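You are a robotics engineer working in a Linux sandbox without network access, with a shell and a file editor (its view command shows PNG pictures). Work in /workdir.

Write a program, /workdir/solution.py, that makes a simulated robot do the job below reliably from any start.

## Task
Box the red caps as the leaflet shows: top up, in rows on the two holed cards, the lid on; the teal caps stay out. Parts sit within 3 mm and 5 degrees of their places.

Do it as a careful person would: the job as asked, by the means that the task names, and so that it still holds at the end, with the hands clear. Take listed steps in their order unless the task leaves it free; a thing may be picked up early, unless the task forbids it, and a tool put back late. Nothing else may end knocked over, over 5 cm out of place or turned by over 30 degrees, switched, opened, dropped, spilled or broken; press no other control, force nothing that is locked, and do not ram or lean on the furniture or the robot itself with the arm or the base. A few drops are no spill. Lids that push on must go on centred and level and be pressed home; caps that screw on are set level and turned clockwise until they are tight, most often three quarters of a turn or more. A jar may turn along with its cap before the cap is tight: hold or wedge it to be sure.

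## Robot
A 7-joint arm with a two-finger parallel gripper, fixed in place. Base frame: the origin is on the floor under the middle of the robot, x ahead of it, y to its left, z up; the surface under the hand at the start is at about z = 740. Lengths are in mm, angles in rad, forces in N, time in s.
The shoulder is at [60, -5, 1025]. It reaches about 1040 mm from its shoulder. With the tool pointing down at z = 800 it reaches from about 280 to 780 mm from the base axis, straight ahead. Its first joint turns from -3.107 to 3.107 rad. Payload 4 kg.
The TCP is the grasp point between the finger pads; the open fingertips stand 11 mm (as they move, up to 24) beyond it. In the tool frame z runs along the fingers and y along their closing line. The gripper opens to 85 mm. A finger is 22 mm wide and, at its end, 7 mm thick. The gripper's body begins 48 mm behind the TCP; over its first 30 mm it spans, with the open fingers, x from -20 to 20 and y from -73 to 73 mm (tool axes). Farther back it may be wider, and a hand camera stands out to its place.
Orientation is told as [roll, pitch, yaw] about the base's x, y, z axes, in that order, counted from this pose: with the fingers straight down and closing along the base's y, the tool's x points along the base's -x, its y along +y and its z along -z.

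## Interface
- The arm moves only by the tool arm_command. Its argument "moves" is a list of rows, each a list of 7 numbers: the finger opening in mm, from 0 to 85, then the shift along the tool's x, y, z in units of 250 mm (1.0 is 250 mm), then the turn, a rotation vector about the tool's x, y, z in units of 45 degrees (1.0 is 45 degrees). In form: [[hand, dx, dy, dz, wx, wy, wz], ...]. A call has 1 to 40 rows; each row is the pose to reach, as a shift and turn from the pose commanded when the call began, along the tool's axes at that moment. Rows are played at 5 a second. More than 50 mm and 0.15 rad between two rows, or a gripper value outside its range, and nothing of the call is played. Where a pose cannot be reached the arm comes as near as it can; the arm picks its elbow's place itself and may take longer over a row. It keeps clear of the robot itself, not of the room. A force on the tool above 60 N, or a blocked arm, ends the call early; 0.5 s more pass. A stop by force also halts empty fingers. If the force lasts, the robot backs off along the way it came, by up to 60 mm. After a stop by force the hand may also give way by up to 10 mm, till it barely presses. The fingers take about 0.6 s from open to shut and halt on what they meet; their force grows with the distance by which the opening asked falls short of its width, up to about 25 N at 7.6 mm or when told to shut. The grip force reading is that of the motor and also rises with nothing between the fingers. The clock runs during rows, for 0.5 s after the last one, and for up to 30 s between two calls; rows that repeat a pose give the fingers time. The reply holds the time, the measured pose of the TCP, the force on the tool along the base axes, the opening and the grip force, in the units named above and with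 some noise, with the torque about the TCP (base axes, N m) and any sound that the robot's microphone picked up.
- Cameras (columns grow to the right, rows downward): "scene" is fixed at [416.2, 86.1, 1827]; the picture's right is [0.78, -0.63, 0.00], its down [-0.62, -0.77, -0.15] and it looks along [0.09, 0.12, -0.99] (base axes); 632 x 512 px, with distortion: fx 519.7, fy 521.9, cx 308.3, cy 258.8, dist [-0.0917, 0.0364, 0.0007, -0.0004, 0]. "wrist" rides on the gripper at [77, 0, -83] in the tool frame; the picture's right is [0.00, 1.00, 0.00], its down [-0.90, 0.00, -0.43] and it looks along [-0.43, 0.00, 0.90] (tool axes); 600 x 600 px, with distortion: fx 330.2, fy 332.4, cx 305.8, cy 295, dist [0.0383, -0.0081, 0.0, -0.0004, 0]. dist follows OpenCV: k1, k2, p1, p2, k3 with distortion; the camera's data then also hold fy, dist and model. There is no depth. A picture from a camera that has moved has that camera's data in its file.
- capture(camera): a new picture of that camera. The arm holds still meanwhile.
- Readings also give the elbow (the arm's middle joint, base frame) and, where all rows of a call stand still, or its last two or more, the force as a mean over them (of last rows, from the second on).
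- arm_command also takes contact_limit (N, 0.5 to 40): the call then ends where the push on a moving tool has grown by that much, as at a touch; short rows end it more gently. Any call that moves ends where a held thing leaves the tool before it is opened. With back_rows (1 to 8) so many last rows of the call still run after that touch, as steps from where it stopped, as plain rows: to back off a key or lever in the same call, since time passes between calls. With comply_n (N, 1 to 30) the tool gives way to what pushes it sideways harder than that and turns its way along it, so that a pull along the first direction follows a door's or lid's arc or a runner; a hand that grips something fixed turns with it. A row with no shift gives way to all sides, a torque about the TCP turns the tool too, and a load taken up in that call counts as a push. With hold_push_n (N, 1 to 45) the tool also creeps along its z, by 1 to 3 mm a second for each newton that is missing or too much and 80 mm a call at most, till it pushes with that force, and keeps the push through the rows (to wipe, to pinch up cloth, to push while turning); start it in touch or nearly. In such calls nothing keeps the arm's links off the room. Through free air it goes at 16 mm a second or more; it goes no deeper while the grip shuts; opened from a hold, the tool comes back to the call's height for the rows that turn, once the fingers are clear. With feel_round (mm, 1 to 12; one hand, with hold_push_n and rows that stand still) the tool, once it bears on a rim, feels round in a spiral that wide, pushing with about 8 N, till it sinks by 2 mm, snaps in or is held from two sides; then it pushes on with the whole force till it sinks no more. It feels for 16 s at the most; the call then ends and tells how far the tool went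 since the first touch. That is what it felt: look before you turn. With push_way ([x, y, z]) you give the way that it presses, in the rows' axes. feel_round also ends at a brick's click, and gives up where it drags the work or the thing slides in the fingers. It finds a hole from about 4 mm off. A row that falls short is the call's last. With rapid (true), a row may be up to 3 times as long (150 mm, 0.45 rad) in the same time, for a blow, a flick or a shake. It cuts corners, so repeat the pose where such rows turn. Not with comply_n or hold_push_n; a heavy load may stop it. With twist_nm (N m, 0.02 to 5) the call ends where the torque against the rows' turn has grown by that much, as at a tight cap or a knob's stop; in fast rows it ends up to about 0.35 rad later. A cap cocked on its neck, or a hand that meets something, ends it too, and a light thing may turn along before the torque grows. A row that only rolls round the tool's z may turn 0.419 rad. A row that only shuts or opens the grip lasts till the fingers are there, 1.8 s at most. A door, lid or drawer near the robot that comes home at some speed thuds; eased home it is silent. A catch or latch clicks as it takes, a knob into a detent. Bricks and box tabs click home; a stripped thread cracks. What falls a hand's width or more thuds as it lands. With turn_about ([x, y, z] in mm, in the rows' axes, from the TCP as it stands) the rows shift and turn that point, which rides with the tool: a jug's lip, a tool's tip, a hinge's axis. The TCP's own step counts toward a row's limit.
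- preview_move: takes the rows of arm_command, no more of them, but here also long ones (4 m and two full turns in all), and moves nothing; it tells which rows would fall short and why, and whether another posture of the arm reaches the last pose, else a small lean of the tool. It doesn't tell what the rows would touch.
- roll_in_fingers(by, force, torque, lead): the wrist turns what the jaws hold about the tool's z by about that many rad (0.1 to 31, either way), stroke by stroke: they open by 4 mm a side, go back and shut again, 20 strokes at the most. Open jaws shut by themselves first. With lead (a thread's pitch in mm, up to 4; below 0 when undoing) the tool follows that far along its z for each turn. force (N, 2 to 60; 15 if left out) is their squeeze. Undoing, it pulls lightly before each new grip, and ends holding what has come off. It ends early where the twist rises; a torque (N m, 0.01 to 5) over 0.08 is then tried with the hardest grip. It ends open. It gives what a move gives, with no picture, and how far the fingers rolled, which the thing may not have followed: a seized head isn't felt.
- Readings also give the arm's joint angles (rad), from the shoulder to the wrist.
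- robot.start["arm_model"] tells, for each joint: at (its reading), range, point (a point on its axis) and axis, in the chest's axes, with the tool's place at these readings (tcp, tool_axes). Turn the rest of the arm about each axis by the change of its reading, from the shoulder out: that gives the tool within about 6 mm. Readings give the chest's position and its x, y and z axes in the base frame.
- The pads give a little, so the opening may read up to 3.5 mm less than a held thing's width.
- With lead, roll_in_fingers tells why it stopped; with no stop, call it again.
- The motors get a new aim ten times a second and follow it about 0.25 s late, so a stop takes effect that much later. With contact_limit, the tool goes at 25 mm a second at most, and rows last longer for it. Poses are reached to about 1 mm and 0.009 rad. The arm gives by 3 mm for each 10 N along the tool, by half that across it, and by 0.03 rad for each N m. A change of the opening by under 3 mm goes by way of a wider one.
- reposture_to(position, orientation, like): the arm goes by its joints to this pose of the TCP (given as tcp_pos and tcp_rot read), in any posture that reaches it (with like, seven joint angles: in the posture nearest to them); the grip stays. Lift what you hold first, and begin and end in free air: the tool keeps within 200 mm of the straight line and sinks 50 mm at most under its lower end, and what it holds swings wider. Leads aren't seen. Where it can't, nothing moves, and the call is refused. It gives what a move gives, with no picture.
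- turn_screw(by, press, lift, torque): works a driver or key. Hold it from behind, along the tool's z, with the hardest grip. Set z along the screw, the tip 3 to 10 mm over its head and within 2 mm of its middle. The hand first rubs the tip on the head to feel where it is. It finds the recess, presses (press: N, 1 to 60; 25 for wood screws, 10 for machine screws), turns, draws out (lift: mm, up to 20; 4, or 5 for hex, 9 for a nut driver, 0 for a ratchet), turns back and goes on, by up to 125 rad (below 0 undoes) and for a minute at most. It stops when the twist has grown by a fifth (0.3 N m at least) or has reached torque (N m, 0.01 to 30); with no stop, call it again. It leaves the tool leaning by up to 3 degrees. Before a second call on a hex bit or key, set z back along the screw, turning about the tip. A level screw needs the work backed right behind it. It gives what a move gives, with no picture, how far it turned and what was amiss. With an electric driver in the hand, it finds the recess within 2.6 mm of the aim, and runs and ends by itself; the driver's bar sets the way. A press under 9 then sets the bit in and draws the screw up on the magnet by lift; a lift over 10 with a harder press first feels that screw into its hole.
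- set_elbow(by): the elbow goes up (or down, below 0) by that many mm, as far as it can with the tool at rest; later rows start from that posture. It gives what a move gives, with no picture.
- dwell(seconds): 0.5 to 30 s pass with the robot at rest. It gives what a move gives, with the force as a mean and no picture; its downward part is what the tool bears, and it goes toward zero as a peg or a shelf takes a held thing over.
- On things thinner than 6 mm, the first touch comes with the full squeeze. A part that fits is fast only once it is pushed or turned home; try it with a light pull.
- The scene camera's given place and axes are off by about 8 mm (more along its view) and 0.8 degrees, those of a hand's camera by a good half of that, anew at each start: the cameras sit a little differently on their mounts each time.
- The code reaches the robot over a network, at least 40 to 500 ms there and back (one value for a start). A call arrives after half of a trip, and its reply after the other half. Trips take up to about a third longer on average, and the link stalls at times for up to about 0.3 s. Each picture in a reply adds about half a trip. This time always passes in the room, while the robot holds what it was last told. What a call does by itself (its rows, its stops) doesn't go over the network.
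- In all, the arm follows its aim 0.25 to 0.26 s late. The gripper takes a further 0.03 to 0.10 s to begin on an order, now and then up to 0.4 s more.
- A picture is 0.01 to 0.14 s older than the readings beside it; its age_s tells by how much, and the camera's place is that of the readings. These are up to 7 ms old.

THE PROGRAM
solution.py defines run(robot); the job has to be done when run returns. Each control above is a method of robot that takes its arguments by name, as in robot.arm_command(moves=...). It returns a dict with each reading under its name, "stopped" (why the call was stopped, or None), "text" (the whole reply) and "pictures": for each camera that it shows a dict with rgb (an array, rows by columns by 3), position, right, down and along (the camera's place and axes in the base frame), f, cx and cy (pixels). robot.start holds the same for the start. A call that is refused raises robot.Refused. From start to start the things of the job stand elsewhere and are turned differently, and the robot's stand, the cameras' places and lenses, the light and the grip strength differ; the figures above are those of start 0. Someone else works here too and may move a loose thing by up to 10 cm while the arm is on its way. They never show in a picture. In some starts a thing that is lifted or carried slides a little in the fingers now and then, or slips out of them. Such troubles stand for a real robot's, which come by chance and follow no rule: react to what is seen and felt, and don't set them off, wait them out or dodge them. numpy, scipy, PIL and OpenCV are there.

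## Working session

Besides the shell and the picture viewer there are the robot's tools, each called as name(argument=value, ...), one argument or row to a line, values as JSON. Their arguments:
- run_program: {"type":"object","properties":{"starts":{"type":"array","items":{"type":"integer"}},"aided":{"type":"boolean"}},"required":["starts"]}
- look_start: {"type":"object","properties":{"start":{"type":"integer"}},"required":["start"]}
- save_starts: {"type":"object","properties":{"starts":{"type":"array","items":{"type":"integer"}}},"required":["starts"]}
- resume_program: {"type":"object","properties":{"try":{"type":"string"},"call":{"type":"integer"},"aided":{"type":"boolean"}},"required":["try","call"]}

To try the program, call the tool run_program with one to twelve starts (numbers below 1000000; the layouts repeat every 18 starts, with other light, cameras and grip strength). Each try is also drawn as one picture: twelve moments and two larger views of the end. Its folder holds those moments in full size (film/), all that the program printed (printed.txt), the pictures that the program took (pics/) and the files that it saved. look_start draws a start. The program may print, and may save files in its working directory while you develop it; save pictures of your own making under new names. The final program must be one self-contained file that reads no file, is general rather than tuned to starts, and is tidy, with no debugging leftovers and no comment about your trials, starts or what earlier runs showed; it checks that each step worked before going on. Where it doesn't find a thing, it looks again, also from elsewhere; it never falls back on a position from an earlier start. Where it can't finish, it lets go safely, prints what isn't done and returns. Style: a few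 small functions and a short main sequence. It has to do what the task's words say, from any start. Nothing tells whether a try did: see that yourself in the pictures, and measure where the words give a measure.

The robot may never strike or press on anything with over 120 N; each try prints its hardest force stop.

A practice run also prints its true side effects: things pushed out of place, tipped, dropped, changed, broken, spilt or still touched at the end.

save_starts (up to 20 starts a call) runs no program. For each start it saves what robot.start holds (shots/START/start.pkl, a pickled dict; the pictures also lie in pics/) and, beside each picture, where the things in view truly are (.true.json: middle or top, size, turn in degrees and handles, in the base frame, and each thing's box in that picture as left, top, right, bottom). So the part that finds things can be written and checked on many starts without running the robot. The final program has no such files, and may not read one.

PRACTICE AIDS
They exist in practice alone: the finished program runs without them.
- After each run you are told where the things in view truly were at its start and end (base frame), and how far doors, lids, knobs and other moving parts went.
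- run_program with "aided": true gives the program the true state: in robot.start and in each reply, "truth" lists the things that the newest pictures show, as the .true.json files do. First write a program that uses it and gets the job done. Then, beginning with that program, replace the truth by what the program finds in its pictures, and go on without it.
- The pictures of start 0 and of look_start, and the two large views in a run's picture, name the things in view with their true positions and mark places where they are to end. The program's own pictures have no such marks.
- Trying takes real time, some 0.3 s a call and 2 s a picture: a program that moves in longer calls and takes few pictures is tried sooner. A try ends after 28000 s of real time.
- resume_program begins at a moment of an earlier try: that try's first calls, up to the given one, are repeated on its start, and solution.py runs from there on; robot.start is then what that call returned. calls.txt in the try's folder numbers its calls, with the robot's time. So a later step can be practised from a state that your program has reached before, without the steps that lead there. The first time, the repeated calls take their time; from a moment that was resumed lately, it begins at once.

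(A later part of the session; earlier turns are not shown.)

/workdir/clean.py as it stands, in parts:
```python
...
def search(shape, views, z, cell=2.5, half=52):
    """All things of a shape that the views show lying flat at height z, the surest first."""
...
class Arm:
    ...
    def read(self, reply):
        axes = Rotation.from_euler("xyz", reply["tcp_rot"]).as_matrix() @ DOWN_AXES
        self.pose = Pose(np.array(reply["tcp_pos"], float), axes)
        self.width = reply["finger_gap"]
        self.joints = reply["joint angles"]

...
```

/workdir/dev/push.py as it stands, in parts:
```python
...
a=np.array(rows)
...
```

View /workdir/v/a.png

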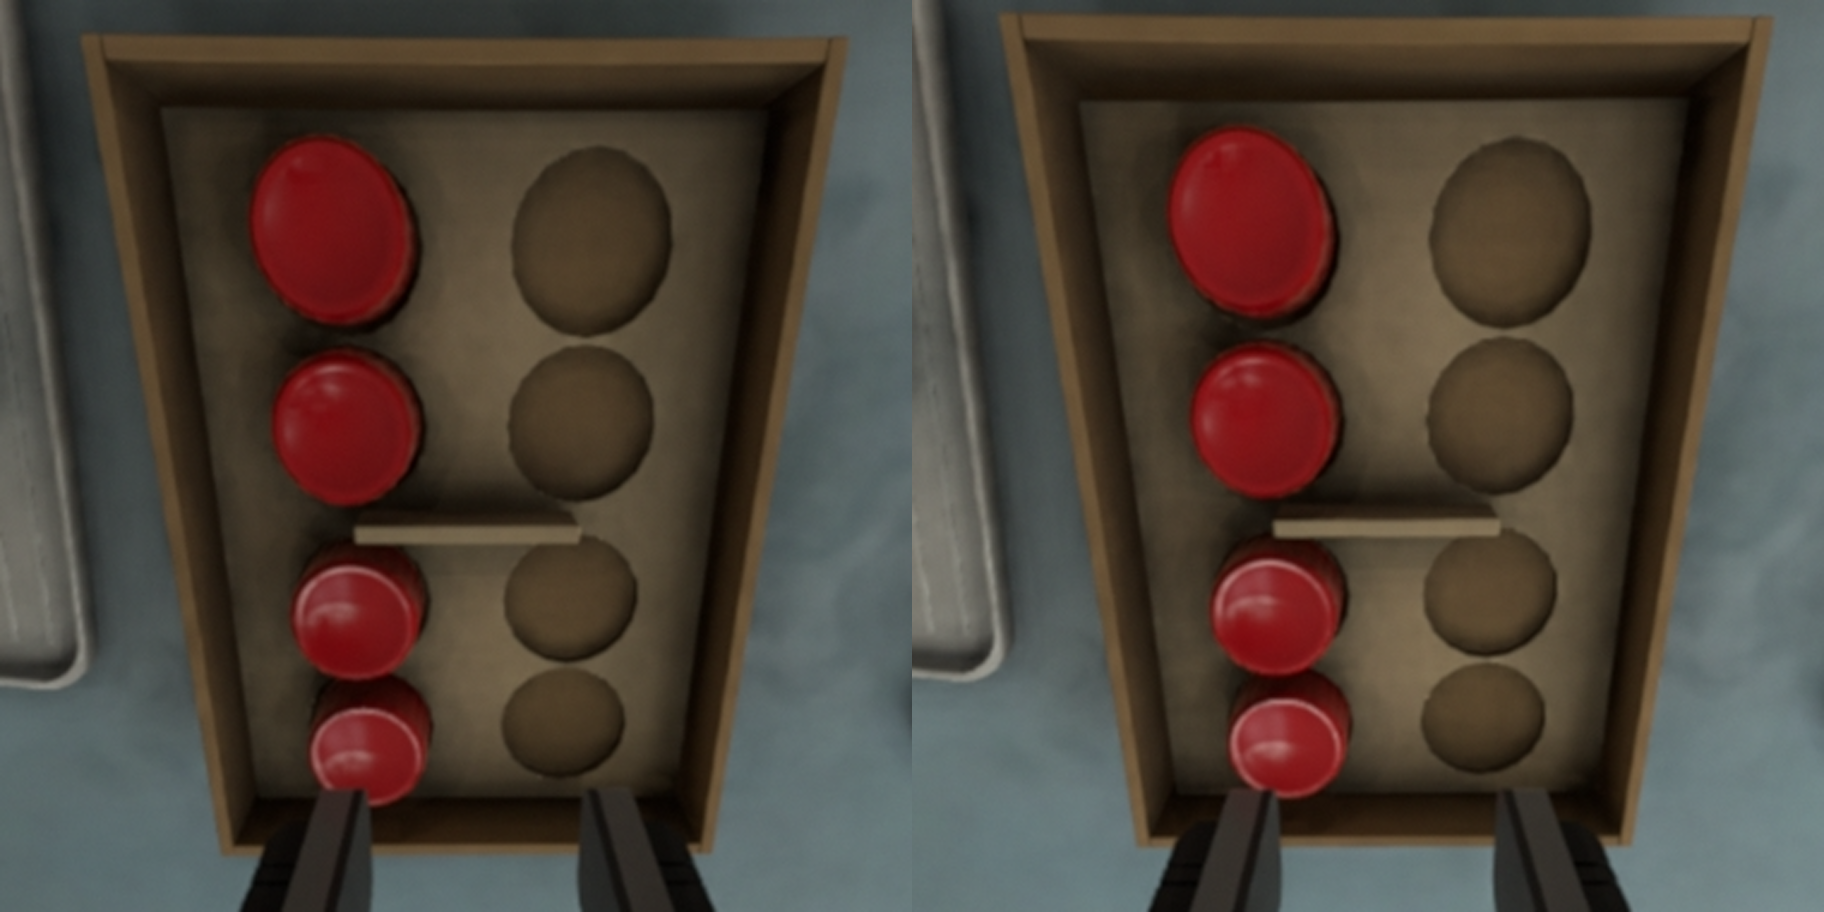

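```bash
cd /workdir; for s in 33 35 28; do echo == $s; grep -B12 -A3 "could not be picked" runs/012_start$s/dbg.txt | cut -c1-220; done
```

```text
== 33
[240 422s]   settle 0.6 1 [-1.3 -0.5 -0.3][2 0 1] > [-0.1 -0.2 -0.5][0 0 1]
[241 424s]   STOP stopped in row 5: the force on the tool changed by as much as was aske [388.6, 103.2, 782.8] F [0.0, -0.9, 0.3] gap 29.9
[242 425s]   settle 0.7 1 [-1.6 -0.8 -0.6][0 2 1] > [ 0.5 -0.2 -0.5][0 2 1]
[242 425s] set_down True err [ 0.5 -0.2 -0. ] cap
[246 429s]   pic 36 [415.3 126.4 880.3] q [ 0.6  0.4  0.3  2.  -0.2  0.8 -0.4]
[246 429s] refit carton True ag 1.00 [448.5 116.5 739.7] r[ -0.    0.  -13.3]
[246 429s] TOPS 1 (0.0,-1.6;0.76) (1.2,-0.7;0.90) (0.7,-0.6;0.94) (0.8,-0.7;0.90) (-1.1,-0.3;0.98) (0.1,0.8;0.92) (1.0,0.3;0.84) (1.0,-0.4;0.98) card [ 0.2 -0.7  4.9]
[246 429s] fill_card done
[250 436s]   pic 37 [ 825.  -153.2  831.8] q [-0.1  1.2  0.2  0.6 -0.3  1.1  0.2]
[250 436s] refit card True ag 0.99 [ 826.9 -152.4  740. ] r[-0.  -0.  84.2]
[252 440s]   settle 1.0 1 [ 1.6 -0.4  1.1][-4 -1 -2] > [ 0.6 -0.5  0.3][-4 -1 -2]
[256 447s] close_on False card at [ 826.9 -152.4  740. ] err [ 0.5 -0.8 41.8] w 24.0 head -6 lean 16
[256 447s] lay_card raised Trouble('the card could not be picked up')
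[260 453s]   pic 38 [ 409.9 -145.4 1097.6] q [ 0.1  0.1  0.5  1.6 -0.   1.4 -0.3]
[263 457s]   pic 39 [ 631.6 -172.2 1089.7] q [-0.2  0.5  0.3  1.  -0.3  1.4  0.4]
[266 461s]   pic 40 [ 646.1  126.3 1092.7] q [ 0.4  0.6  0.3  0.9 -0.1  1.5 -0.2]
== 35
    carton mid [573.1 260.  766.6] tilt 0 axis 95 yaw -86
    lid mid [745.3 288.9 749.5] tilt 0 axis 121 yaw 95
    card mid [757.5  93.1 743.3] tilt 0 axis -110 yaw 88
    card mid [757.2 491.1 743.2] tilt 0 axis 94 yaw 83
    tray mid [575.1  64.3 745.8] tilt 0 axis -110 yaw 90
    tray mid [575.1 494.2 745.5] tilt 0 axis -100 yaw 90
    cap mid [573.9 441.8 755. ] tilt 0 axis 17 yaw 0
    cap mid [521.9  64.2 755. ] tilt 0 axis 43 yaw 0
[36 98s]   pic 10 [756.4  95.7 830.2] q [ 0.2  1.1  0.3  0.6 -0.3  1.4 -0.1]
[36 98s] refit card True ag 0.99 [757.   92.9 740.2] r[-0.  -0.  87.5]
[38 102s]   settle 1.0 1 [-1.5  0.1  1.9][-3  0  4] > [ 0.6 -0.1 -0.4][-4 -2  4]
[42 109s] close_on False card at [757.   92.9 740.2] err [ 2.7 -1.2 40.4] w 24.0 head -2 lean 2
[42 109s] lay_card raised Trouble('the card could not be picked up')
[46 116s]   pic 11 [ 405.4  -14.  1095.4] q [ 0.5 -0.   0.5  1.7  0.   1.3 -0.4]
[49 119s]   pic 12 [ 646.2  -45.7 1095. ] q [ 0.1  0.6  0.4  1.  -0.3  1.5  0.5]
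[52 123s]   pic 13 [ 628.9  247.6 1091.4] q [ 0.6  0.6  0.5  0.9 -0.2  1.4 -0.2]
== 28
[1125 2416s] TOPS 2 (-0.7,0.4;0.85) (-0.8,0.0;0.90) (-1.0,0.0;0.92) (-0.2,0.9;0.95) (-0.9,-1.3;0.59) card [-1.2  0.  28.2]
[1129 2424s]   pic 228 [640.  418.3 832.2] q [ 0.6  1.1 -0.3  0.8  0.3  1.2 -0.7]
[1129 2424s] refit cap True ag 0.98 [643.1 418.  742.8] r[-0. -0. -0.]
[1129 2424s] hover_over cost 5.0 gap 39.0
[1130 2427s]   settle 1.0 0 [-0.   1.   0.6][1 6 4] > [-0.   1.   0.6][1 6 4]
[1132 2431s] close_on True cap at [643.7 418.  744.3] err [0.1 1.3 0.5] w 28.7 head 6 lean 10
[1135 2442s]   STOP stopped in row 9: the force on the tool changed by as much as was aske [405.7, 414.5, 775.9] F [0.6, 0.4, -0.4] gap 28.7
[1136 2444s] put_down at [405.7 414.5 775.9] lean 10
[1141 2456s]   pic 229 [404.7 417.4 827.2] q [ 0.7  0.8 -0.2  1.5  0.2  0.9 -0.9]
[1141 2456s] refit cap True ag 1.00 [402.2 417.2 739.5] r[-0. -0.  0.]
[1142 2459s]   settle 1.0 0 [ 0.  -0.1 -0.7][-2 -2  8] > [ 0.  -0.1 -0.7][-2 -2  8]
[1144 2463s] close_on False cap at [402.6 417.2 740.3] err [ 0.4  1.6 41.3] w 38.0 head 6 lean 0
[1144 2463s] fill_card raised Trouble('a cap could not be picked up')
[1148 2470s]   pic 230 [ 416.9   -1.6 1099. ] q [ 0.2  0.1  0.1  1.6  0.1  1.4 -1. ]
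[1151 2476s]   pic 231 [ 646.6  -89.1 1089.9] q [-0.3  0.6 -0.1  0.9 -0.1  1.5  0.8]
[1154 2482s]   pic 232 [ 617.1  281.2 1086.6] q [ 0.6  0.6  0.2  0.9  0.1  1.4 -0.8]
```

```bash
cd /workdir; for s in 18 19 20 21 22 23 25 28 29 33 34 35; do echo == $s; grep "TOPS 1" runs/012_start$s/dbg.txt | tail -1 | cut -c1-220; grep "TOPS 2" runs/012_start$s/dbg.txt | tail -1| cut -c1-220; grep misplaced runs/012_start$s/dbg.txt | cut -c1-120; done
```

```text
== 18
[219 440s] TOPS 1 (1.1,0.2;0.76) (0.0,0.6;0.85) (0.6,-0.1;0.97) (-0.5,0.6;0.94) (0.4,0.3;0.97) (-0.3,0.6;0.97) (0.5,0.2;0.98) (0.1,0.1;0.94) card [ 0.  -0.4  4.5]
[456 891s] TOPS 2 (-0.0,-0.4;0.74) (0.3,-0.4;0.89) (-0.5,-0.5;0.90) (-0.3,-1.2;0.84) (0.4,0.1;0.92) (-0.9,0.8;0.92) (-0.9,-0.1;0.89) (-1.3,0.3;0.79) card [-0.3 -0.6 28.3]
[56 145s] misplaced 1.3 card [ 0.3 -1.   4.5] r[  -0.1   -0.2 -179.7]
[242 486s] misplaced 0.9 card [ 0.1 -0.1 28.3] r[  -0.1   -0.1 -179.8]
[518 1023s] misplaced 1.1 lid [ 0.4  0.7 38.1] r[ -0.1  -0.1 179.6]
== 19
[241 431s] TOPS 1 (0.9,-0.1;0.87) (0.2,0.4;0.90) (-0.2,0.7;0.97) (0.5,-0.5;0.97) (0.3,0.5;1.00) (0.3,1.1;0.97) (-0.7,0.2;1.00) (-0.2,0.1;0.89) card [ 0.2 -0.2  4.6]
[485 825s] TOPS 2 (-0.0,0.1;0.95) (1.0,0.3;0.94) (-0.5,1.0;0.95) (-0.0,0.8;0.88) (0.9,0.1;0.98) (0.0,0.9;0.94) (-0.8,-0.1;0.90) (-1.2,1.5;0.68) card [ 0.   0.7 28.2]
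[55 137s] misplaced 0.7 card [ 0.2 -0.5  4.6] r[   0.    -0.1 -179.8]
[262 469s] misplaced 0.6 card [ 0.2 -0.1 28.2] r[   0.1   -0.1 -179.9]
[507 864s] misplaced 1.1 lid [ 0.5  0.9 38.5] r[ -0.1   0.  179.8]
== 20
[234 400s] TOPS 1 (-0.0,-0.3;0.90) (-0.3,-0.2;0.95) (0.6,-0.9;0.97) (0.0,-0.6;0.92) (-0.1,-0.6;0.95) (0.5,0.7;0.98) (0.4,0.7;1.00) (-0.5,0.3;0.92) card [ 0.1 -0.2  4.5]
[436 719s] TOPS 2 (-0.3,0.5;0.95) (-0.6,-0.1;0.92) (-0.1,-0.2;0.98) (-0.1,-0.5;0.85) (-0.2,0.7;0.95) (-0.1,0.0;0.95) (-1.1,0.3;0.97) (-1.0,1.3;0.72) card [-0.3  0.1 28.1]
[54 130s] misplaced 0.4 card [0.1 0.1 4.5] r[   0.    -0.2 -179.9]
[255 437s] misplaced 0.6 card [-0.1  0.  28.1] r[ -0.   -0.1 180. ]
[463 763s] misplaced 1.2 lid [ 0.   0.9 38. ] r[ -0.   -0.1 179.7]
== 21
[216 432s] TOPS 1 (-0.3,-0.2;0.77) (-0.6,-0.6;0.98) (-0.6,0.2;0.98) (-1.2,-0.1;0.89) (0.5,0.0;0.94) (-0.4,0.6;0.97) (-0.6,0.3;1.00) (-1.5,0.3;0.92) card [-0.3 -0.9  4.6]
[409 785s] TOPS 2 (0.3,-0.6;0.92) (-0.9,-0.1;0.92) (-0.7,-0.4;0.90) (-1.0,-0.4;0.80) (-0.5,0.2;0.95) (-0.9,0.6;0.94) (-1.1,0.4;0.85) (-1.1,0.4;0.80) card [-0.4  0.4 28.2]
[55 143s] misplaced 1.2 card [-0.2 -1.1  4.6] r[   0.    -0.2 -179.9]
[234 469s] misplaced 0.7 card [-0.3  0.3 28.2] r[   0.    -0.1 -180. ]
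[471 921s] misplaced 1.5 lid [-0.5  1.3 38.4] r[ -0.1  -0.1 179.8]
== 22
[1456 3162s] TOPS 1 (0.8,0.4;0.90) (0.3,-0.5;0.84) (-0.3,-0.5;0.77) (-0.7,0.3;0.97) (0.1,-0.3;0.92) (1.1,-0.1;0.94) (0.7,0.1;0.98) (-0.1,-0.3;0.98) card [-0.  -1.   4.5]
[1691 3621s] TOPS 2 (0.5,-0.7;0.92) (0.2,-0.0;0.82) (0.0,0.3;0.90) (-0.8,0.0;0.89) (0.3,0.5;0.92) (0.1,-0.2;0.84) (0.2,0.3;0.87) (-0.4,0.5;0.82) card [ 0.1 -0.  28.1]
[53 145s] misplaced 0.7 card [0.1 0.6 4.5] r[  -0.1   -0.1 -179.9]
[1477 3206s] misplaced 0.7 card [ 0.4 -0.5 28.1] r[   0.     0.  -179.8]
[1712 3666s] misplaced 0.6 lid [-0.6 -0.2 38.2] r[  -0.    0. -180.]
== 23
[223 406s] TOPS 1 (0.1,-1.2;0.85) (-0.8,-0.6;0.94) (-0.2,-0.5;0.98) (-0.1,0.3;1.00) (0.4,1.0;0.98) (-0.4,0.7;0.97) (-0.4,0.2;0.98) (-0.7,-0.2;0.98) card [-0.5 -0.1  4.7]
[433 771s] TOPS 2 (-0.6,-0.3;0.79) (-0.2,-0.3;0.87) (-1.5,0.1;0.97) (-1.3,-0.1;0.91) (0.7,-0.4;0.95) (0.2,0.6;0.95) (-0.3,0.0;0.81) (-0.9,0.8;0.89) card [-0.5 -0.  28.2]
[57 138s] misplaced 0.8 card [-0.5  0.4  4.7] r[  -0.1   -0.3 -180. ]
[246 451s] misplaced 0.6 card [-0.4  0.3 28.2] r[  -0.1   -0.1 -179.8]
[453 808s] misplaced 0.8 lid [-0.7  0.2 38.4] r[  -0.2   -0.1 -179.9]
== 25
[232 395s] TOPS 1 (0.7,-0.8;0.92) (0.2,-0.9;0.95) (0.9,-0.4;0.98) (0.1,0.3;0.94) (1.5,0.9;0.98) (-0.5,0.7;0.90) (-0.6,0.6;0.97) (0.3,-0.1;0.96) card [ 0.5 -0.   4.6]
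[481 791s] TOPS 2 (-0.3,-0.9;0.92) (-0.7,-0.3;0.92) (-0.7,-0.4;0.89) (-0.9,-0.6;0.95) (0.1,0.6;0.92) (-0.1,0.2;0.95) (-0.9,0.3;0.85) (-1.0,-0.6;0.93) card [-0.3 -0.6 28.3]
[55 132s] misplaced 0.8 card [ 0.3 -0.1  4.6] r[  -0.1   -0.3 -179.9]
[252 430s] misplaced 0.7 card [-0.1 -0.4 28.3] r[ -0.   -0.1 179.9]
[534 895s] misplaced 0.9 lid [-0.7  0.7 38.3] r[ -0.1  -0.1 179.9]
== 28
[309 637s] TOPS 1 (-1.1,0.0;0.84) (-0.1,0.2;0.92) (0.5,-0.5;0.98) (-0.6,0.7;0.98) (0.5,0.3;0.98) (0.2,0.8;1.00) (0.9,-0.1;0.71) (0.7,-0.7;0.54) card [ 0.3 -0.4  4.6]
[1411 3033s] TOPS 2 (-0.5,0.4;0.92) (-0.6,0.1;0.94) (-0.9,0.1;0.97) (-0.1,0.9;0.92) (-0.4,-0.2;0.92) (-0.1,-0.8;0.76) (-0.9,-0.5;0.76) (-1.5,-1.5;0.55) card [-1.4 -0.1 28.2]
[56 151s] misplaced 0.5 card [ 0.4 -0.2  4.6] r[   0.2    0.1 -179.9]
[329 677s] misplaced 0.6 card [-0.3 -0.1 28.2] r[   0.1    0.  -180. ]
[1433 3079s] misplaced 0.9 lid [ 0.9  0.3 38.3] r[   0.     0.2 -180. ]
== 29
[216 391s] TOPS 1 (0.1,-0.3;0.73) (-0.4,0.3;0.89) (-0.9,0.2;0.95) (-1.4,0.3;0.92) (-0.8,-0.1;0.94) (-1.4,0.3;0.94) (-0.4,1.2;0.97) (-1.2,0.2;0.98) card [-0.8 -0.3  4.4]
[451 774s] TOPS 2 (-0.3,-0.3;0.92) (0.2,-0.5;0.85) (-0.4,-0.4;0.94) (-0.9,-0.4;0.82) (-1.0,0.0;0.79) (-1.0,-0.1;0.82) (-0.8,-0.0;0.85) (-1.6,-0.4;0.82) card [-0.7  0.1 28.4]
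[55 141s] misplaced 0.6 card [-0.6 -0.6  4.4] r[  -0.1   -0.1 -180. ]
[237 428s] misplaced 0.8 card [-0.4  0.1 28.4] r[  0.   -0.1 179.8]
[474 815s] misplaced 1.5 lid [ 0.8  1.4 38.3] r[  0.1  -0.1 179.9]
== 33
[246 429s] TOPS 1 (0.0,-1.6;0.76) (1.2,-0.7;0.90) (0.7,-0.6;0.94) (0.8,-0.7;0.90) (-1.1,-0.3;0.98) (0.1,0.8;0.92) (1.0,0.3;0.84) (1.0,-0.4;0.98) card [ 0.2 -0.7  4.9]
[554 967s] TOPS 2 (0.5,-0.5;0.71) (1.0,-0.2;0.90) (1.1,0.3;0.95) (0.1,-0.2;0.75) (-0.3,0.7;0.92) (0.0,-0.8;0.95) (-0.3,0.8;0.74) (0.2,0.2;0.76) card [ 0.4 -0.1 28.4]
[56 133s] misplaced 0.9 card [-0.4 -0.6  4.9] r[  0.    0.3 179.9]
[312 550s] misplaced 0.8 card [ 0.2  0.3 28.4] r[  0.1   0.1 179.7]
[582 1014s] misplaced 0.4 lid [-0.4  0.1 38.4] r[   0.1    0.1 -180. ]
== 34
[246 396s] TOPS 1 (0.5,-0.7;0.84) (0.8,-0.2;0.98) (0.4,-0.6;0.98) (0.6,-0.2;0.95) (1.5,0.7;0.95) (0.4,0.4;1.00) (0.1,0.4;0.94) (0.5,0.4;0.92) card [ 0.5 -0.   4.7]
[497 779s] TOPS 2 (-0.8,-1.2;0.85) (-0.5,-1.5;0.92) (-0.3,-0.0;0.98) (-0.2,-0.3;0.98) (-0.2,0.5;0.92) (0.1,-0.1;0.92) (-1.0,-1.1;0.90) (-0.9,-0.1;0.77) card [-0.5 -0.6 28.1]
[57 129s] misplaced 0.8 card [0.5 0.1 4.7] r[  -0.1   -0.3 -179.9]
[266 430s] misplaced 0.7 card [-0.2 -0.6 28.1] r[  -0.1   -0.2 -179.9]
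[519 815s] misplaced 1.2 lid [-1.1  0.9 38.5] r[ -0.2   0.  179.9]
== 35
[293 511s] TOPS 1 (0.7,-0.6;0.85) (0.7,0.1;0.92) (0.0,-0.0;0.94) (0.9,0.1;0.95) (1.8,0.6;0.94) (1.6,0.4;0.98) (1.2,0.1;1.00) (1.3,-0.6;0.97) card [ 1.1 -0.4  4.5]
[561 964s] TOPS 2 (0.7,-1.2;0.77) (0.5,0.2;0.87) (0.4,-1.4;0.95) (0.0,-1.0;0.86) (0.1,0.1;0.92) (-0.1,-0.4;0.94) (-0.1,-0.9;0.87) (-0.8,0.3;0.80) card [ 0.3 -0.6 28.1]
[97 207s] misplaced 1.2 card [ 1.  -0.9  4.5] r[   0.    -0.1 -179.7]
[319 555s] misplaced 0.5 card [ 0.4 -0.3 28.1] r[  -0.     0.  -179.8]
[584 1005s] misplaced 2.0 lid [ 0.2  1.6 38.2] r[  0.   -0.1 179.6]
```

```bash
cd /workdir; ls runs/012_start33; sed -n 250,258p runs/012_start33/calls.txt | cut -c1-400; echo; sed -n 36,44p runs/012_start35/calls.txt | cut -c1-400; echo; sed -n 1141,1146p runs/012_start28/calls.txt | cut -c1-400; grep -h "close_on True card\|close_on True lid" runs/01[012]*/dbg.txt | grep -o " w [0-9.]*" | sort -k2 -n | uniq -c
```

```text
calls.txt
caps.pkl
dbg.txt
film
film.png
pics
printed.txt
solution.py
250 436.4 s capture
251 439.2 s arm_command
252 440.5 s arm_command
253 442.2 s arm_command
254 443.7 s arm_command
255 445.2 s arm_command
256 446.9 s arm_command
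257 448.6 s arm_command
258 452.5 s arm_command

36 98.4 s capture
37 101.2 s arm_command
38 102.5 s arm_command
39 104.1 s arm_command
40 105.8 s arm_command
41 107.3 s arm_command
42 109.0 s arm_command
43 110.7 s arm_command
44 114.6 s arm_command

1141 2455.9 s capture
1142 2458.9 s arm_command
1143 2460.9 s arm_command
1144 2462.8 s arm_command
1145 2464.8 s arm_command
1146 2469.1 s arm_command
      1  w 3.6
      4  w 3.7
     10  w 3.8
     15  w 3.9
     17  w 4.0
      9  w 4.1
      2  w 4.2
      3  w 4.3
```

```bash
cd /workdir; for s in 33 35; do echo == $s; grep -A32 "could not be picked" runs/012_start$s/dbg.txt | grep -v "pic " | cut -c1-200; done
```

```text
== 33
[256 447s] lay_card raised Trouble('the card could not be picked up')
[275 472s] refit carton True ag 0.98 [448.4 116.4 739.8] r[ -0.    0.  -13.3]
[275 472s] relocate_carton True carton mid [448.4 116.4 766.8] tilt 0 axis -8 yaw -13
[284 486s] refit carton True ag 0.93 [448.5 116.4 739.6] r[ -0.    0.  -13.3]
[284 486s] relocate_carton True carton mid [448.5 116.4 766.6] tilt 0 axis -7 yaw -13
[284 486s] refit card False ag 0.06 [ 826.9 -152.4  740. ] r[-0.  -0.  84.2]
[284 486s] refit card False ag 0.14 [ 826.9 -152.4  740. ] r[-0.  -0.  84.2]
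[284 486s] refit card True ag 0.93 [ 814.  -248.4  740.2] r[ 0.  -0.  84.3]
[284 486s] refit lid True ag 0.95 [792.5 124.  739.7] r[  0.   -0.  103.1]
[284 486s] look_again caps 8 + 8 trays 2 teal 2
    carton mid [448.5 116.4 766.6] tilt 0 axis -7 yaw -13
    lid mid [792.5 124.  749.2] tilt 0 axis 12 yaw 103
    card mid [ 814.  -248.4  743.2] tilt 0 axis -85 yaw 84
    true tilted []
[284 486s] recover done
[288 511s] refit card True ag 1.00 [ 813.8 -248.7  740.1] r[ 0.  -0.  84.3]
[291 517s]   settle 1.0 2 [1.4 0.2 2.4][-3 -2 -3] > [ 0.  -0.3  0.2][-3 -2 -3]
[293 520s] close_on True card at [ 813.8 -248.7  740.1] err [-0.3 -0.2 -1. ] w 3.6 head -6 lean 18
[297 527s] refit carton True ag 0.95 [448.7 116.3 739.6] r[ -0.    0.  -13.3]
[297 527s] measure_grip card ag 0.99 [-5.9 -0.  34.4] r[-162.   -0.  -90.]
[301 533s]   settle 0.6 2 [1.1 1.  1. ][-3 -2  1] > [ 0.2 -0.4 -0. ][-3 -2  1]
[305 539s]   settle 0.6 3 [ 1.  -0.4  0.2][-3 -2  1] > [-0.3  0.4 -0.7][-3 -2  1]
== 35
[42 109s] lay_card raised Trouble('the card could not be picked up')
[61 134s] refit carton True ag 0.99 [573.1 259.9 739.7] r[ -0.   -0.  -85.7]
[61 134s] relocate_carton True carton mid [573.1 259.9 766.7] tilt 0 axis 82 yaw -86
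[70 148s] refit carton True ag 1.00 [573.  260.  739.6] r[ -0.   -0.  -85.7]
[70 148s] relocate_carton True carton mid [573.  260.  766.6] tilt 0 axis 89 yaw -86
[70 148s] refit card False ag 0.48 [757.   92.9 740.2] r[-0.  -0.  87.5]
[70 148s] refit card False ag 0.48 [757.   92.9 740.2] r[-0.  -0.  87.5]
[70 148s] refit card True ag 0.97 [748.   64.3 740.4] r[ 0.  -0.  86.9]
[70 148s] refit card True ag 0.98 [757.1 491.3 740. ] r[-0.   0.  83.2]
[70 148s] refit lid True ag 0.97 [745.2 288.9 740.1] r[ 0.   0.  95.3]
[70 148s] look_again caps 16 + 0 trays 2 teal 2
    carton mid [573.  260.  766.6] tilt 0 axis 89 yaw -86
    lid mid [745.2 288.9 749.6] tilt 0 axis 93 yaw 95
    card mid [748.   64.3 743.4] tilt 0 axis -77 yaw 87
    card mid [757.1 491.3 743. ] tilt 0 axis 101 yaw 83
    true tilted []
[70 148s] recover done
[74 169s] refit card True ag 0.97 [747.8  64.1 740.1] r[-0.  -0.  86.9]
[77 174s]   settle 1.0 2 [1.4 0.3 0.7][ 0 -2  3] > [ 0.1  0.1 -0.5][-2 -2  3]
[79 178s] close_on True card at [747.8  64.1 740.1] err [-0.4 -0.9  0.7] w 4.3 head -3 lean 0
[82 183s] refit carton True ag 0.98 [572.9 259.8 739.6] r[ -0.   -0.  -85.7]
[82 183s] measure_grip card ag 0.88 [ 0.3  0.3 33.8] r[180.    0.2 -90. ]
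```

```bash
cd /workdir; python3 - <<'E'
import re,glob,numpy as np
z=[];
for f in glob.glob('runs/01[012]*/dbg.txt'):
    for l in open(f):
        m=re.search(r'close_on True cap at \[.*?\] err \[(.*?)\]',l)
        if m: z.append([float(x) for x in m.group(1).split()])
z=np.array(z);print(len(z));print(np.percentile(z,[0,1,5,50,95,99,100],axis=0))
E
grep -h "raised" runs/012*/dbg.txt | grep -E "fill_card|lay_card|close_lid|recover" | sed 's/^\[[^]]*\] //' | sort | uniq -c; grep -h "set_down False" runs/012*/dbg.txt | cut -c1-100
```

```text
640
[[-1.8   -1.8   -2.1  ]
 [-1.461 -1.4   -1.761]
 [-1.1   -0.9   -1.   ]
 [-0.     0.1    0.1  ]
 [ 1.     1.1    1.2  ]
 [ 1.4    1.5    1.7  ]
 [ 2.     1.8    2.6  ]]
      2 close_lid raised Trouble('a lid slipped out of the fingers')
      1 close_lid raised Trouble('the lid is not where it was')
      1 fill_card raised Trouble('a cap could not be picked up')
     18 fill_card raised Trouble('a cap does not stand in its place')
      1 fill_card raised Trouble('a cap slipped out of the fingers')
      2 lay_card raised Trouble('the card could not be picked up')
```

```bash
cd /workdir; cat dev/t4.py; python3 - <<'E'
import re,glob,numpy as np
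# carton agreement & jumps in all runs of 012
for f in sorted(glob.glob('runs/012*/dbg.txt')):
    prev=None;ag=[];jumps=[]
    for l in open(f):
        m=re.search(r'refit carton True ag ([\d.]+) \[(.*?)\]',l)
        if m:
            p=np.array([float(x) for x in m.group(2).split()]);ag.append(float(m.group(1)))
            if prev is not None and np.linalg.norm(p-prev)>1.5: jumps.append((l.split()[0][1:],round(float(np.linalg.norm(p-prev)),1),ag[-1]))
            prev=p
    print(f[5:17],len(ag),np.percentile(ag,[0,10,50]),jumps)
E
```

```text
exec(open('/workdir/dev/load.py').read())
import re
# hollow on seated caps in the check views
vals=[]
for r,ss in ((10,[0,1,2,3,5,7,9,10,15]),(9,[6,10,11,12,13,14,16,17])):
  for s in ss:
    c=pickle.load(open(rundir((r,s))+'/caps.pkl','rb'));P=pics((r,s))
    for l in open(f'runs/{r:03d}_start{s}/dbg.txt'):
        m=re.search(r'  pic (\d+)',l)
        if m: i=int(m.group(1))
        m=re.search(r'refit carton True ag \S+ \[(.*?)\] r\[(.*?)\]',l)
        if m: cp=flat(np.array(m.group(1).split(),float),np.radians(float(m.group(2).split()[2])))
        m=re.search(r'TOPS (\d)',l)
        if m and l.count(';')==8:
            v=View(dict(c[i]['pic'],rgb=cv2.imread(P[i])[...,::-1]),c[i]['p'],c[i]['gap'],c[-1]['mount'])
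            out=[]
            for h in HOLES:
                cap=Thing(CAP_TOP,cp@flat([*h,card_height(int(m.group(1))-1)+HOLE_FLOOR])); refit(cap,[v],LEVEL,(6,3,2),least=.45)
                red = sample(v.rgb, v.project(cap.pose.points([circle(q, 21) for q in (5, 8, 11, 14)])))[..., 0]
                out.append(np.percentile(red[:3],25)/np.percentile(red,90))
            vals.append(min(out))
print(np.sort(vals))
# grasps for the stuck caps
class A: pass
def bench_with(cp,yaw,filled,layers=1):
    b=Bench.__new__(Bench); b.table=740; b.middle=cp[1]; b.carton=Thing(CARTON,flat([*cp,740],np.radians(yaw))); b.lid=None; b.cards=[]; b.caps=[]; b.trays=[]; b.teal_caps=[]; b.layers=layers; b.card=flat([0,0,card_height(layers-1)]); b.filled=filled; return b
def cap(mid,tilt,axis):
    R=turn(np.radians(axis)*UP)@turn([0,np.radians(tilt),0]); return Thing(CAP,Pose(np.array(mid)-10.5*R[:,2],R))
for b,c in ((bench_with((556.2,179),-90,HOLES[:5]),cap([519.2,124.1,760.7],164,-169)),(bench_with((567.5,263.4),-93,HOLES[:1]),cap([542.3,240.3,760.4],87,20)),(bench_with((565.6,-108.6),-91,[]),cap([586.1,-47.1,762.8],70,123)),(bench_with((565.6,-108.6),-90,HOLES[:7]),cap([539.6,-164.1,757.2],180,0)),(bench_with((565.6,-108.6),-90,HOLES[:7]),cap([400,-164.1,750.5],0,0))):
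    t=time.time(); g=best_cap_grasp(b,c); print(round(g.cost,1),g.gap,np.degrees(heading_of(g.hand.R)).round(),np.degrees(np.arcsin(g.hand.R[2,0])).round(),room_for(g.hand,hand_points(g.gap),b.things()).__round__(1),round(time.time()-t,2))
012_start18/ 39 [0.76  0.836 0.99 ] [('160', 2.5, 1.0), ('200', 2.7, 1.0), ('303', 1.6, 0.99)]
012_start19/ 37 [0.86  0.982 1.   ] [('168', 1.6, 1.0), ('453', 1.9, 1.0)]
012_start20/ 37 [0.95  0.976 1.   ] []
012_start21/ 39 [0.83  0.868 0.99 ] []
012_start22/ 100 [0.75 0.87 1.  ] [('93', 1.8, 1.0), ('137', 2.9, 0.75), ('156', 2.9, 0.99), ('401', 3.1, 0.77), ('420', 2.9, 0.99), ('613', 4.5, 0.75), ('633', 2.8, 0.99), ('833', 2.9, 0.76), ('852', 2.8, 0.96), ('979', 3.4, 0.78), ('998', 3.1, 0.99), ('1178', 2.4, 0.83), ('1198', 2.4, 0.99), ('1412', 2.4, 1.0)]
012_start23/ 37 [0.78  0.826 0.99 ] [('75', 1.7, 1.0), ('98', 1.5, 1.0)]
012_start25/ 39 [0.83  0.888 1.   ] []
012_start28/ 98 [0.92  0.987 1.   ] []
012_start29/ 37 [0.8   0.852 1.   ] [('196', 1.6, 1.0), ('216', 2.1, 1.0)]
012_start33/ 39 [0.93  0.978 1.   ] []
012_start34/ 37 [0.92  0.986 1.   ] []
012_start35/ 39 [0.91 0.99 1.  ] [('240', 1.7, 1.0)]
```

```bash
cd /workdir; cat dev/push.py; awk -F'[][ ]' '$2>=143 && $2<=200' runs/012_start18/dbg.txt | cut -c1-190
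```

```text
import re,glob,numpy as np
np.set_printoptions(precision=2,suppress=True,linewidth=200)
rows=[]
for f in sorted(glob.glob('runs/009_*/dbg.txt')+glob.glob('runs/010_*/dbg.txt')):
    last=None;cur=None;st=None;z=None
    for l in open(f):
        m=re.search(r'refit carton True ag \S+ \[(.*?)\] r\[(.*?)\]',l)
        if m: last,cur=cur,np.r_[np.array(m.group(1).split(),float)[:2],float(m.group(2).split()[2])]
        m=re.search(r'measure_grip cap ag \S+ \[(.*?)\]',l)
        if m: g=np.array(m.group(1).split(),float)
        m=re.search(r'STOP.*\[([\d., -]+)\] F \[(.*?)\]',l)
        if m: z=np.array(m.group(1).split(','),float)
        m=re.search(r'set_down True err \[(.*?)\] cap',l)
        if m: st=np.array(m.group(1).split(),float)
        if 'raised' in l: st=None
        m=re.search(r'TOPS (\d)',l)
        if m and st is not None:
            yaw=np.radians(cur[2]); ey=np.array([-np.sin(yaw),np.cos(yaw)]); ex=np.array([np.cos(yaw),np.sin(yaw)])
            n=l.count(';'); side=1 if n<=4 else -1
            rows.append((int(m.group(1)),side,n,side*(cur-last)[:2]@ey,(cur-last)[:2]@ex,z[2],side*(z[:2]-last[:2])@ey,g[2],side*st[:2]@ey)); st=None
a=np.array(rows)
for L in (1,2):
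  for s in (1,-1):
    b=a[(a[:,0]==L)&(a[:,1]==s)]; print(L,s,len(b),'outward',np.percentile(b[:,3],[5,25,50,75,95]),'along sd',b[:,4].std().round(2),'z',np.percentile(b[:,5],[5,50,95]),'y',np.percentile(b[:,6],[5,50,95]))
b=a[(a[:,0]==1)&(abs(a[:,5]-781.5)<3)]
print(np.corrcoef(b[:,[3,5,6,7,8]].T)[0])
for lo,hi in ((779,781),(781,781.6),(781.6,782.2),(782.2,785)):
    c=b[(b[:,5]>=lo)&(b[:,5]<hi)]; print(lo,hi,len(c),c[:,3].mean().round(2),(c[:,3]>0.6).mean().round(2))
for lo,hi in ((23,25.3),(25.3,26),(26,26.7),(26.7,30)):
    c=b[(b[:,6]>=lo)&(b[:,6]<hi)]; print(lo,hi,len(c),c[:,3].mean().round(2),(c[:,3]>0.6).mean().round(2))
[145 303s]   pic 25 [453.5  -0.6 823.6] q [-0.1  0.5 -0.1  2.   0.1  0.6  1.5]
[145 303s] refit cap True ag 1.00 [452.4  -1.5 739.4] r[ 0. -0. -0.]
[146 306s]   settle 1.0 0 [0.2 0.6 0.2][ 0  0 -5] > [0.2 0.6 0.2][ 0  0 -5]
[148 310s] close_on True cap at [452.5  -1.2 739.9] err [ 0.8 -1.4 -0. ] w 29.6 head 92 lean 0
[151 315s]   pic 26 [554.3 187.4 849.1] q [ 0.3  0.7 -0.1  1.5  0.1  0.9  1.2]
[151 315s] refit carton True ag 0.99 [579.1 198.2 739.7] r[  0.   -0.  -87.5]
[151 315s] refit card True ag 0.93 [577.9 198.1 744.2] r[  0.1   0.2 -87.4]
[151 315s] measure_grip cap ag 1.00 [ 1.3 -0.1 35.5] r[-180.     0.    92.6]
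[153 319s]   settle 0.6 0 [ 0.4 -0.2 -0. ][0 0 3] > [ 0.4 -0.2 -0. ][0 0 3]
[155 323s]   settle 0.6 1 [ 0.4 -0.8  1.3][0 0 3] > [-0.2  0.1  0.7][0 0 3]
[156 325s]   STOP stopped in row 6: the force on the tool changed by as much as was aske [549.3, 251.5, 781.9] F [0.3, 0.2, 0.5] gap 29.6
[156 325s] set_down True err [-0.7  0.4 -0.2] cap
[160 331s]   pic 27 [580.4 164.  880.9] q [ 0.2  0.7 -0.1  1.4  0.1  1.1  1.2]
[160 331s] refit carton True ag 1.00 [576.8 199.  739.2] r[  0.   -0.  -86.6]
[160 331s] TOPS 1 (1.3,-0.4;0.77) (0.2,0.0;0.87) (0.8,-1.1;0.97) (-0.3,-0.5;0.95) (0.4,-0.1;0.94) card [ 0.1 -1.2  4.5]
[164 338s]   pic 28 [378.8 348.3 825.5] q [ 0.7  0.7 -0.1  1.7  0.1  0.8  0.7]
[164 338s] refit cap True ag 1.00 [377.2 348.6 739.5] r[ 0. -0. -0.]
[165 341s]   settle 1.0 0 [ 0.1  0.8 -0.6][-2 -3 -2] > [ 0.1  0.8 -0.6][-2 -3 -2]
[167 345s] close_on True cap at [377.2 348.8 739.9] err [0.2 0.9 0.2] w 30.6 head 93 lean 0
[170 350s]   pic 29 [552.4 187.3 847.2] q [ 0.3  0.7 -0.1  1.5  0.1  0.9  1.2]
[170 350s] refit carton True ag 0.98 [576.9 199.1 739.3] r[  0.   -0.  -86.6]
[170 350s] refit card True ag 0.89 [576.1 198.8 743.9] r[  0.1   0.2 -86.5]
[170 350s] measure_grip cap ag 1.00 [-0.7 -0.2 35.7] r[-179.9   -0.2   93.3]
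[172 354s]   settle 0.6 0 [ 0.2 -0.1 -0.3][-2 -1 -2] > [ 0.2 -0.1 -0.3][-2 -1 -2]
[175 360s]   settle 0.6 2 [ 0.1  0.4 -1.1][-2 -1 -2] > [-0.2  0.1  0.7][-2 -3 -2]
[176 362s]   STOP stopped in row 7: the force on the tool changed by as much as was aske [549.4, 218.7, 781.7] F [0.4, 0.4, 0.0] gap 30.6
[176 362s] set_down True err [ 0.2  0.2 -0.6] cap
[180 367s]   pic 30 [578.4 165.7 881.3] q [ 0.2  0.7 -0.2  1.4  0.1  1.1  1.2]
[180 367s] refit carton True ag 1.00 [576.9 199.1 739.3] r[  0.   -0.  -86.6]
[180 367s] TOPS 1 (1.3,-0.4;0.81) (0.2,0.0;0.94) (0.8,-1.1;0.97) (-0.2,-0.6;0.95) (0.5,-0.2;0.97) (-0.2,-0.1;1.00) card [ 0.3 -0.8  4.5]
[184 375s]   pic 31 [ 617.2 -101.1  830.2] q [-0.3  0.8 -0.2  1.3  0.1  1.   1.7]
[184 375s] refit cap True ag 1.00 [ 616.8 -101.5  743.4] r[ 0.  0. -0.]
[185 378s]   settle 1.0 0 [0.3 0.1 0.3][-2 -1 -2] > [0.3 0.1 0.3][-2 -1 -2]
[187 381s] close_on True cap at [ 616.8 -101.2  743.9] err [ 1.1  0.4 -0.2] w 30.4 head 93 lean 0
[190 387s]   pic 32 [551.5 177.5 848.3] q [ 0.3  0.7 -0.2  1.5  0.1  0.9  1.2]
[190 387s] refit carton True ag 0.93 [577.1 199.  739.3] r[  0.   -0.  -86.6]
[190 387s] refit card True ag 0.75 [576.2 198.7 743.9] r[  0.1   0.2 -86.5]
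[190 387s] measure_grip cap ag 1.00 [-0.3 -0.2 35.3] r[-179.9   -0.2   93.3]
[193 392s]   settle 0.6 1 [-0.1  1.2 -0.1][-2 -1 -2] > [ 0.  -0.3  0.2][-2 -3 -2]
[195 397s]   settle 0.6 1 [ 0.6 -0.7 -1.1][-2 -3 -2] > [0.  0.2 0.3][-2 -3 -2]
[196 399s]   STOP stopped in row 7: the force on the tool changed by as much as was aske [551.2, 176.9, 781.6] F [-0.6, -0.1, 0.4] gap 30.4
[196 399s] set_down True err [-0.7 -0.2 -0.3] cap
[200 405s]   pic 33 [578.4 163.8 879.5] q [ 0.2  0.7 -0.2  1.4  0.1  1.   1.2]
[200 405s] refit carton True ag 1.00 [574.5 198.4 739.3] r[  0.   -0.  -87.1]
[200 405s] TOPS 1 (1.1,0.2;0.76) (0.1,0.6;0.89) (0.6,-0.1;0.95) (-0.5,0.6;0.94) (0.4,0.4;0.98) (-0.2,0.7;0.98) (0.4,0.1;0.97) card [ 0.3 -0.9  4.5]
```

View /workdir/runs/012_start22/film.png

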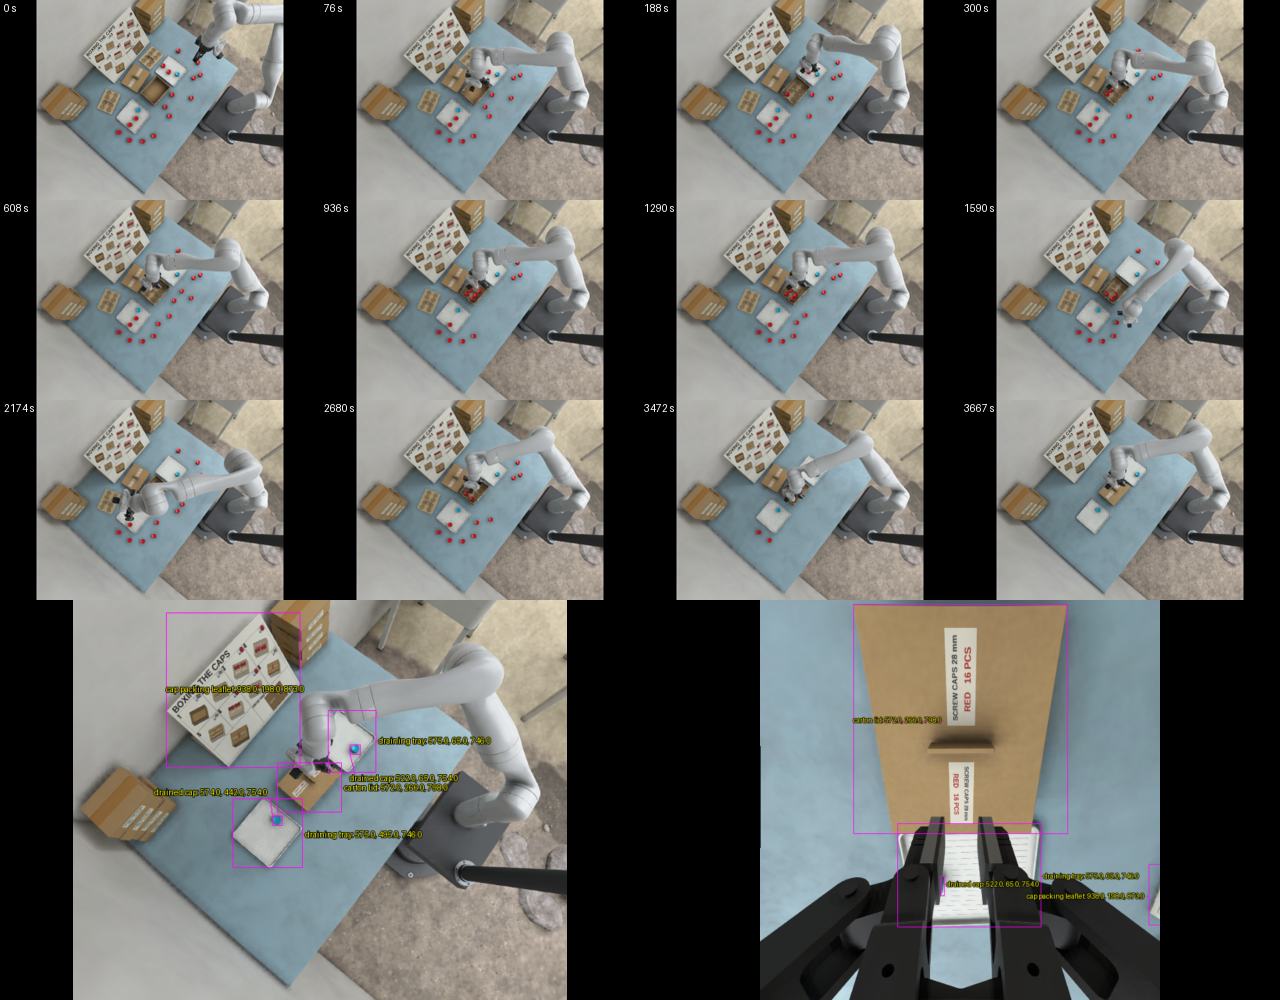

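```bash
cd /workdir; sed -i "s#glob.glob('runs/009_\*/dbg.txt')+glob.glob('runs/010_\*/dbg.txt')#[f for f in glob.glob('runs/'+__import__('sys').argv[1]+'_*/dbg.txt') if 'start22' not in f]#" dev/push.py; python3 dev/push.py 012; python3 - <<'E'
exec(open('/workdir/dev/push.py').read().replace("__import__('sys').argv[1]","'012'").split("for L in")[0])
b=a[a[:,3]>0.9]; print(b)
E
```

```text
1 1 44 outward [-0.29  0.    0.19  0.66  1.34] along sd 0.23 z [780.7 781.9 782.9] y [25.11 25.8  26.78]
1 -1 45 outward [-0.28  0.    0.18  0.74  1.89] along sd 0.3 z [781.2  781.8  783.34] y [24.96 25.93 26.96]
2 1 47 outward [-0.2  -0.1   0.    0.1   0.64] along sd 0.17 z [804.23 805.2  806.4 ] y [24.88 26.07 26.76]
2 -1 51 outward [-0.19 -0.09  0.    0.21  0.59] along sd 0.2 z [804.45 805.3  806.5 ] y [-25.57  25.79  27.09]
[ 1.   -0.07  0.08 -0.11  0.29]
779 781 10 0.48 0.3
781 781.6 13 0.4 0.31
781.6 782.2 39 0.45 0.33
782.2 785 27 0.28 0.22
23 25.3 10 0.0 0.0
25.3 26 43 0.33 0.33
26 26.7 27 0.58 0.37
26.7 30 8 0.62 0.25
[[  1.    -1.     5.     2.25  -0.93 781.9   26.59  35.5    0.68]
 [  1.    -1.     7.     2.63   0.47 781.6   26.98  35.3    0.71]
 [  2.     1.     3.     1.58   0.39 805.    26.65  35.6    0.81]
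 [  1.     1.     2.     1.02  -0.34 780.9   26.42  35.     0.11]
 [  1.    -1.     5.     1.46  -0.6  782.9   26.33  36.6    0.37]
 [  1.    -1.     6.     1.11   0.12 783.4   25.73  36.6   -0.69]
 [  1.    -1.     7.     1.32   0.22 781.8   25.37  35.4   -0.04]
 [  2.    -1.     7.     1.75   0.69 806.5   26.3   36.8    0.47]
 [  1.     1.     1.     1.58  -0.64 781.9   26.25  35.9    0.51]
 [  1.     1.     2.     1.5   -0.14 782.2   26.37  35.7    0.29]
 [  1.    -1.     7.     1.64   0.13 781.2   26.07  35.    -0.48]
 [  1.    -1.     8.     1.94   0.82 780.7   25.99  34.8    0.31]
 [  2.     1.     2.     1.38   0.19 805.    26.78  35.9    0.36]
 [  1.     1.     2.     1.39  -0.14 782.1   26.23  35.5    0.45]
 [  1.    -1.     6.     1.69  -0.14 781.8   26.79  35.4   -0.05]
 [  1.    -1.     7.     1.33   0.3  781.4   25.83  35.     0.41]]
```

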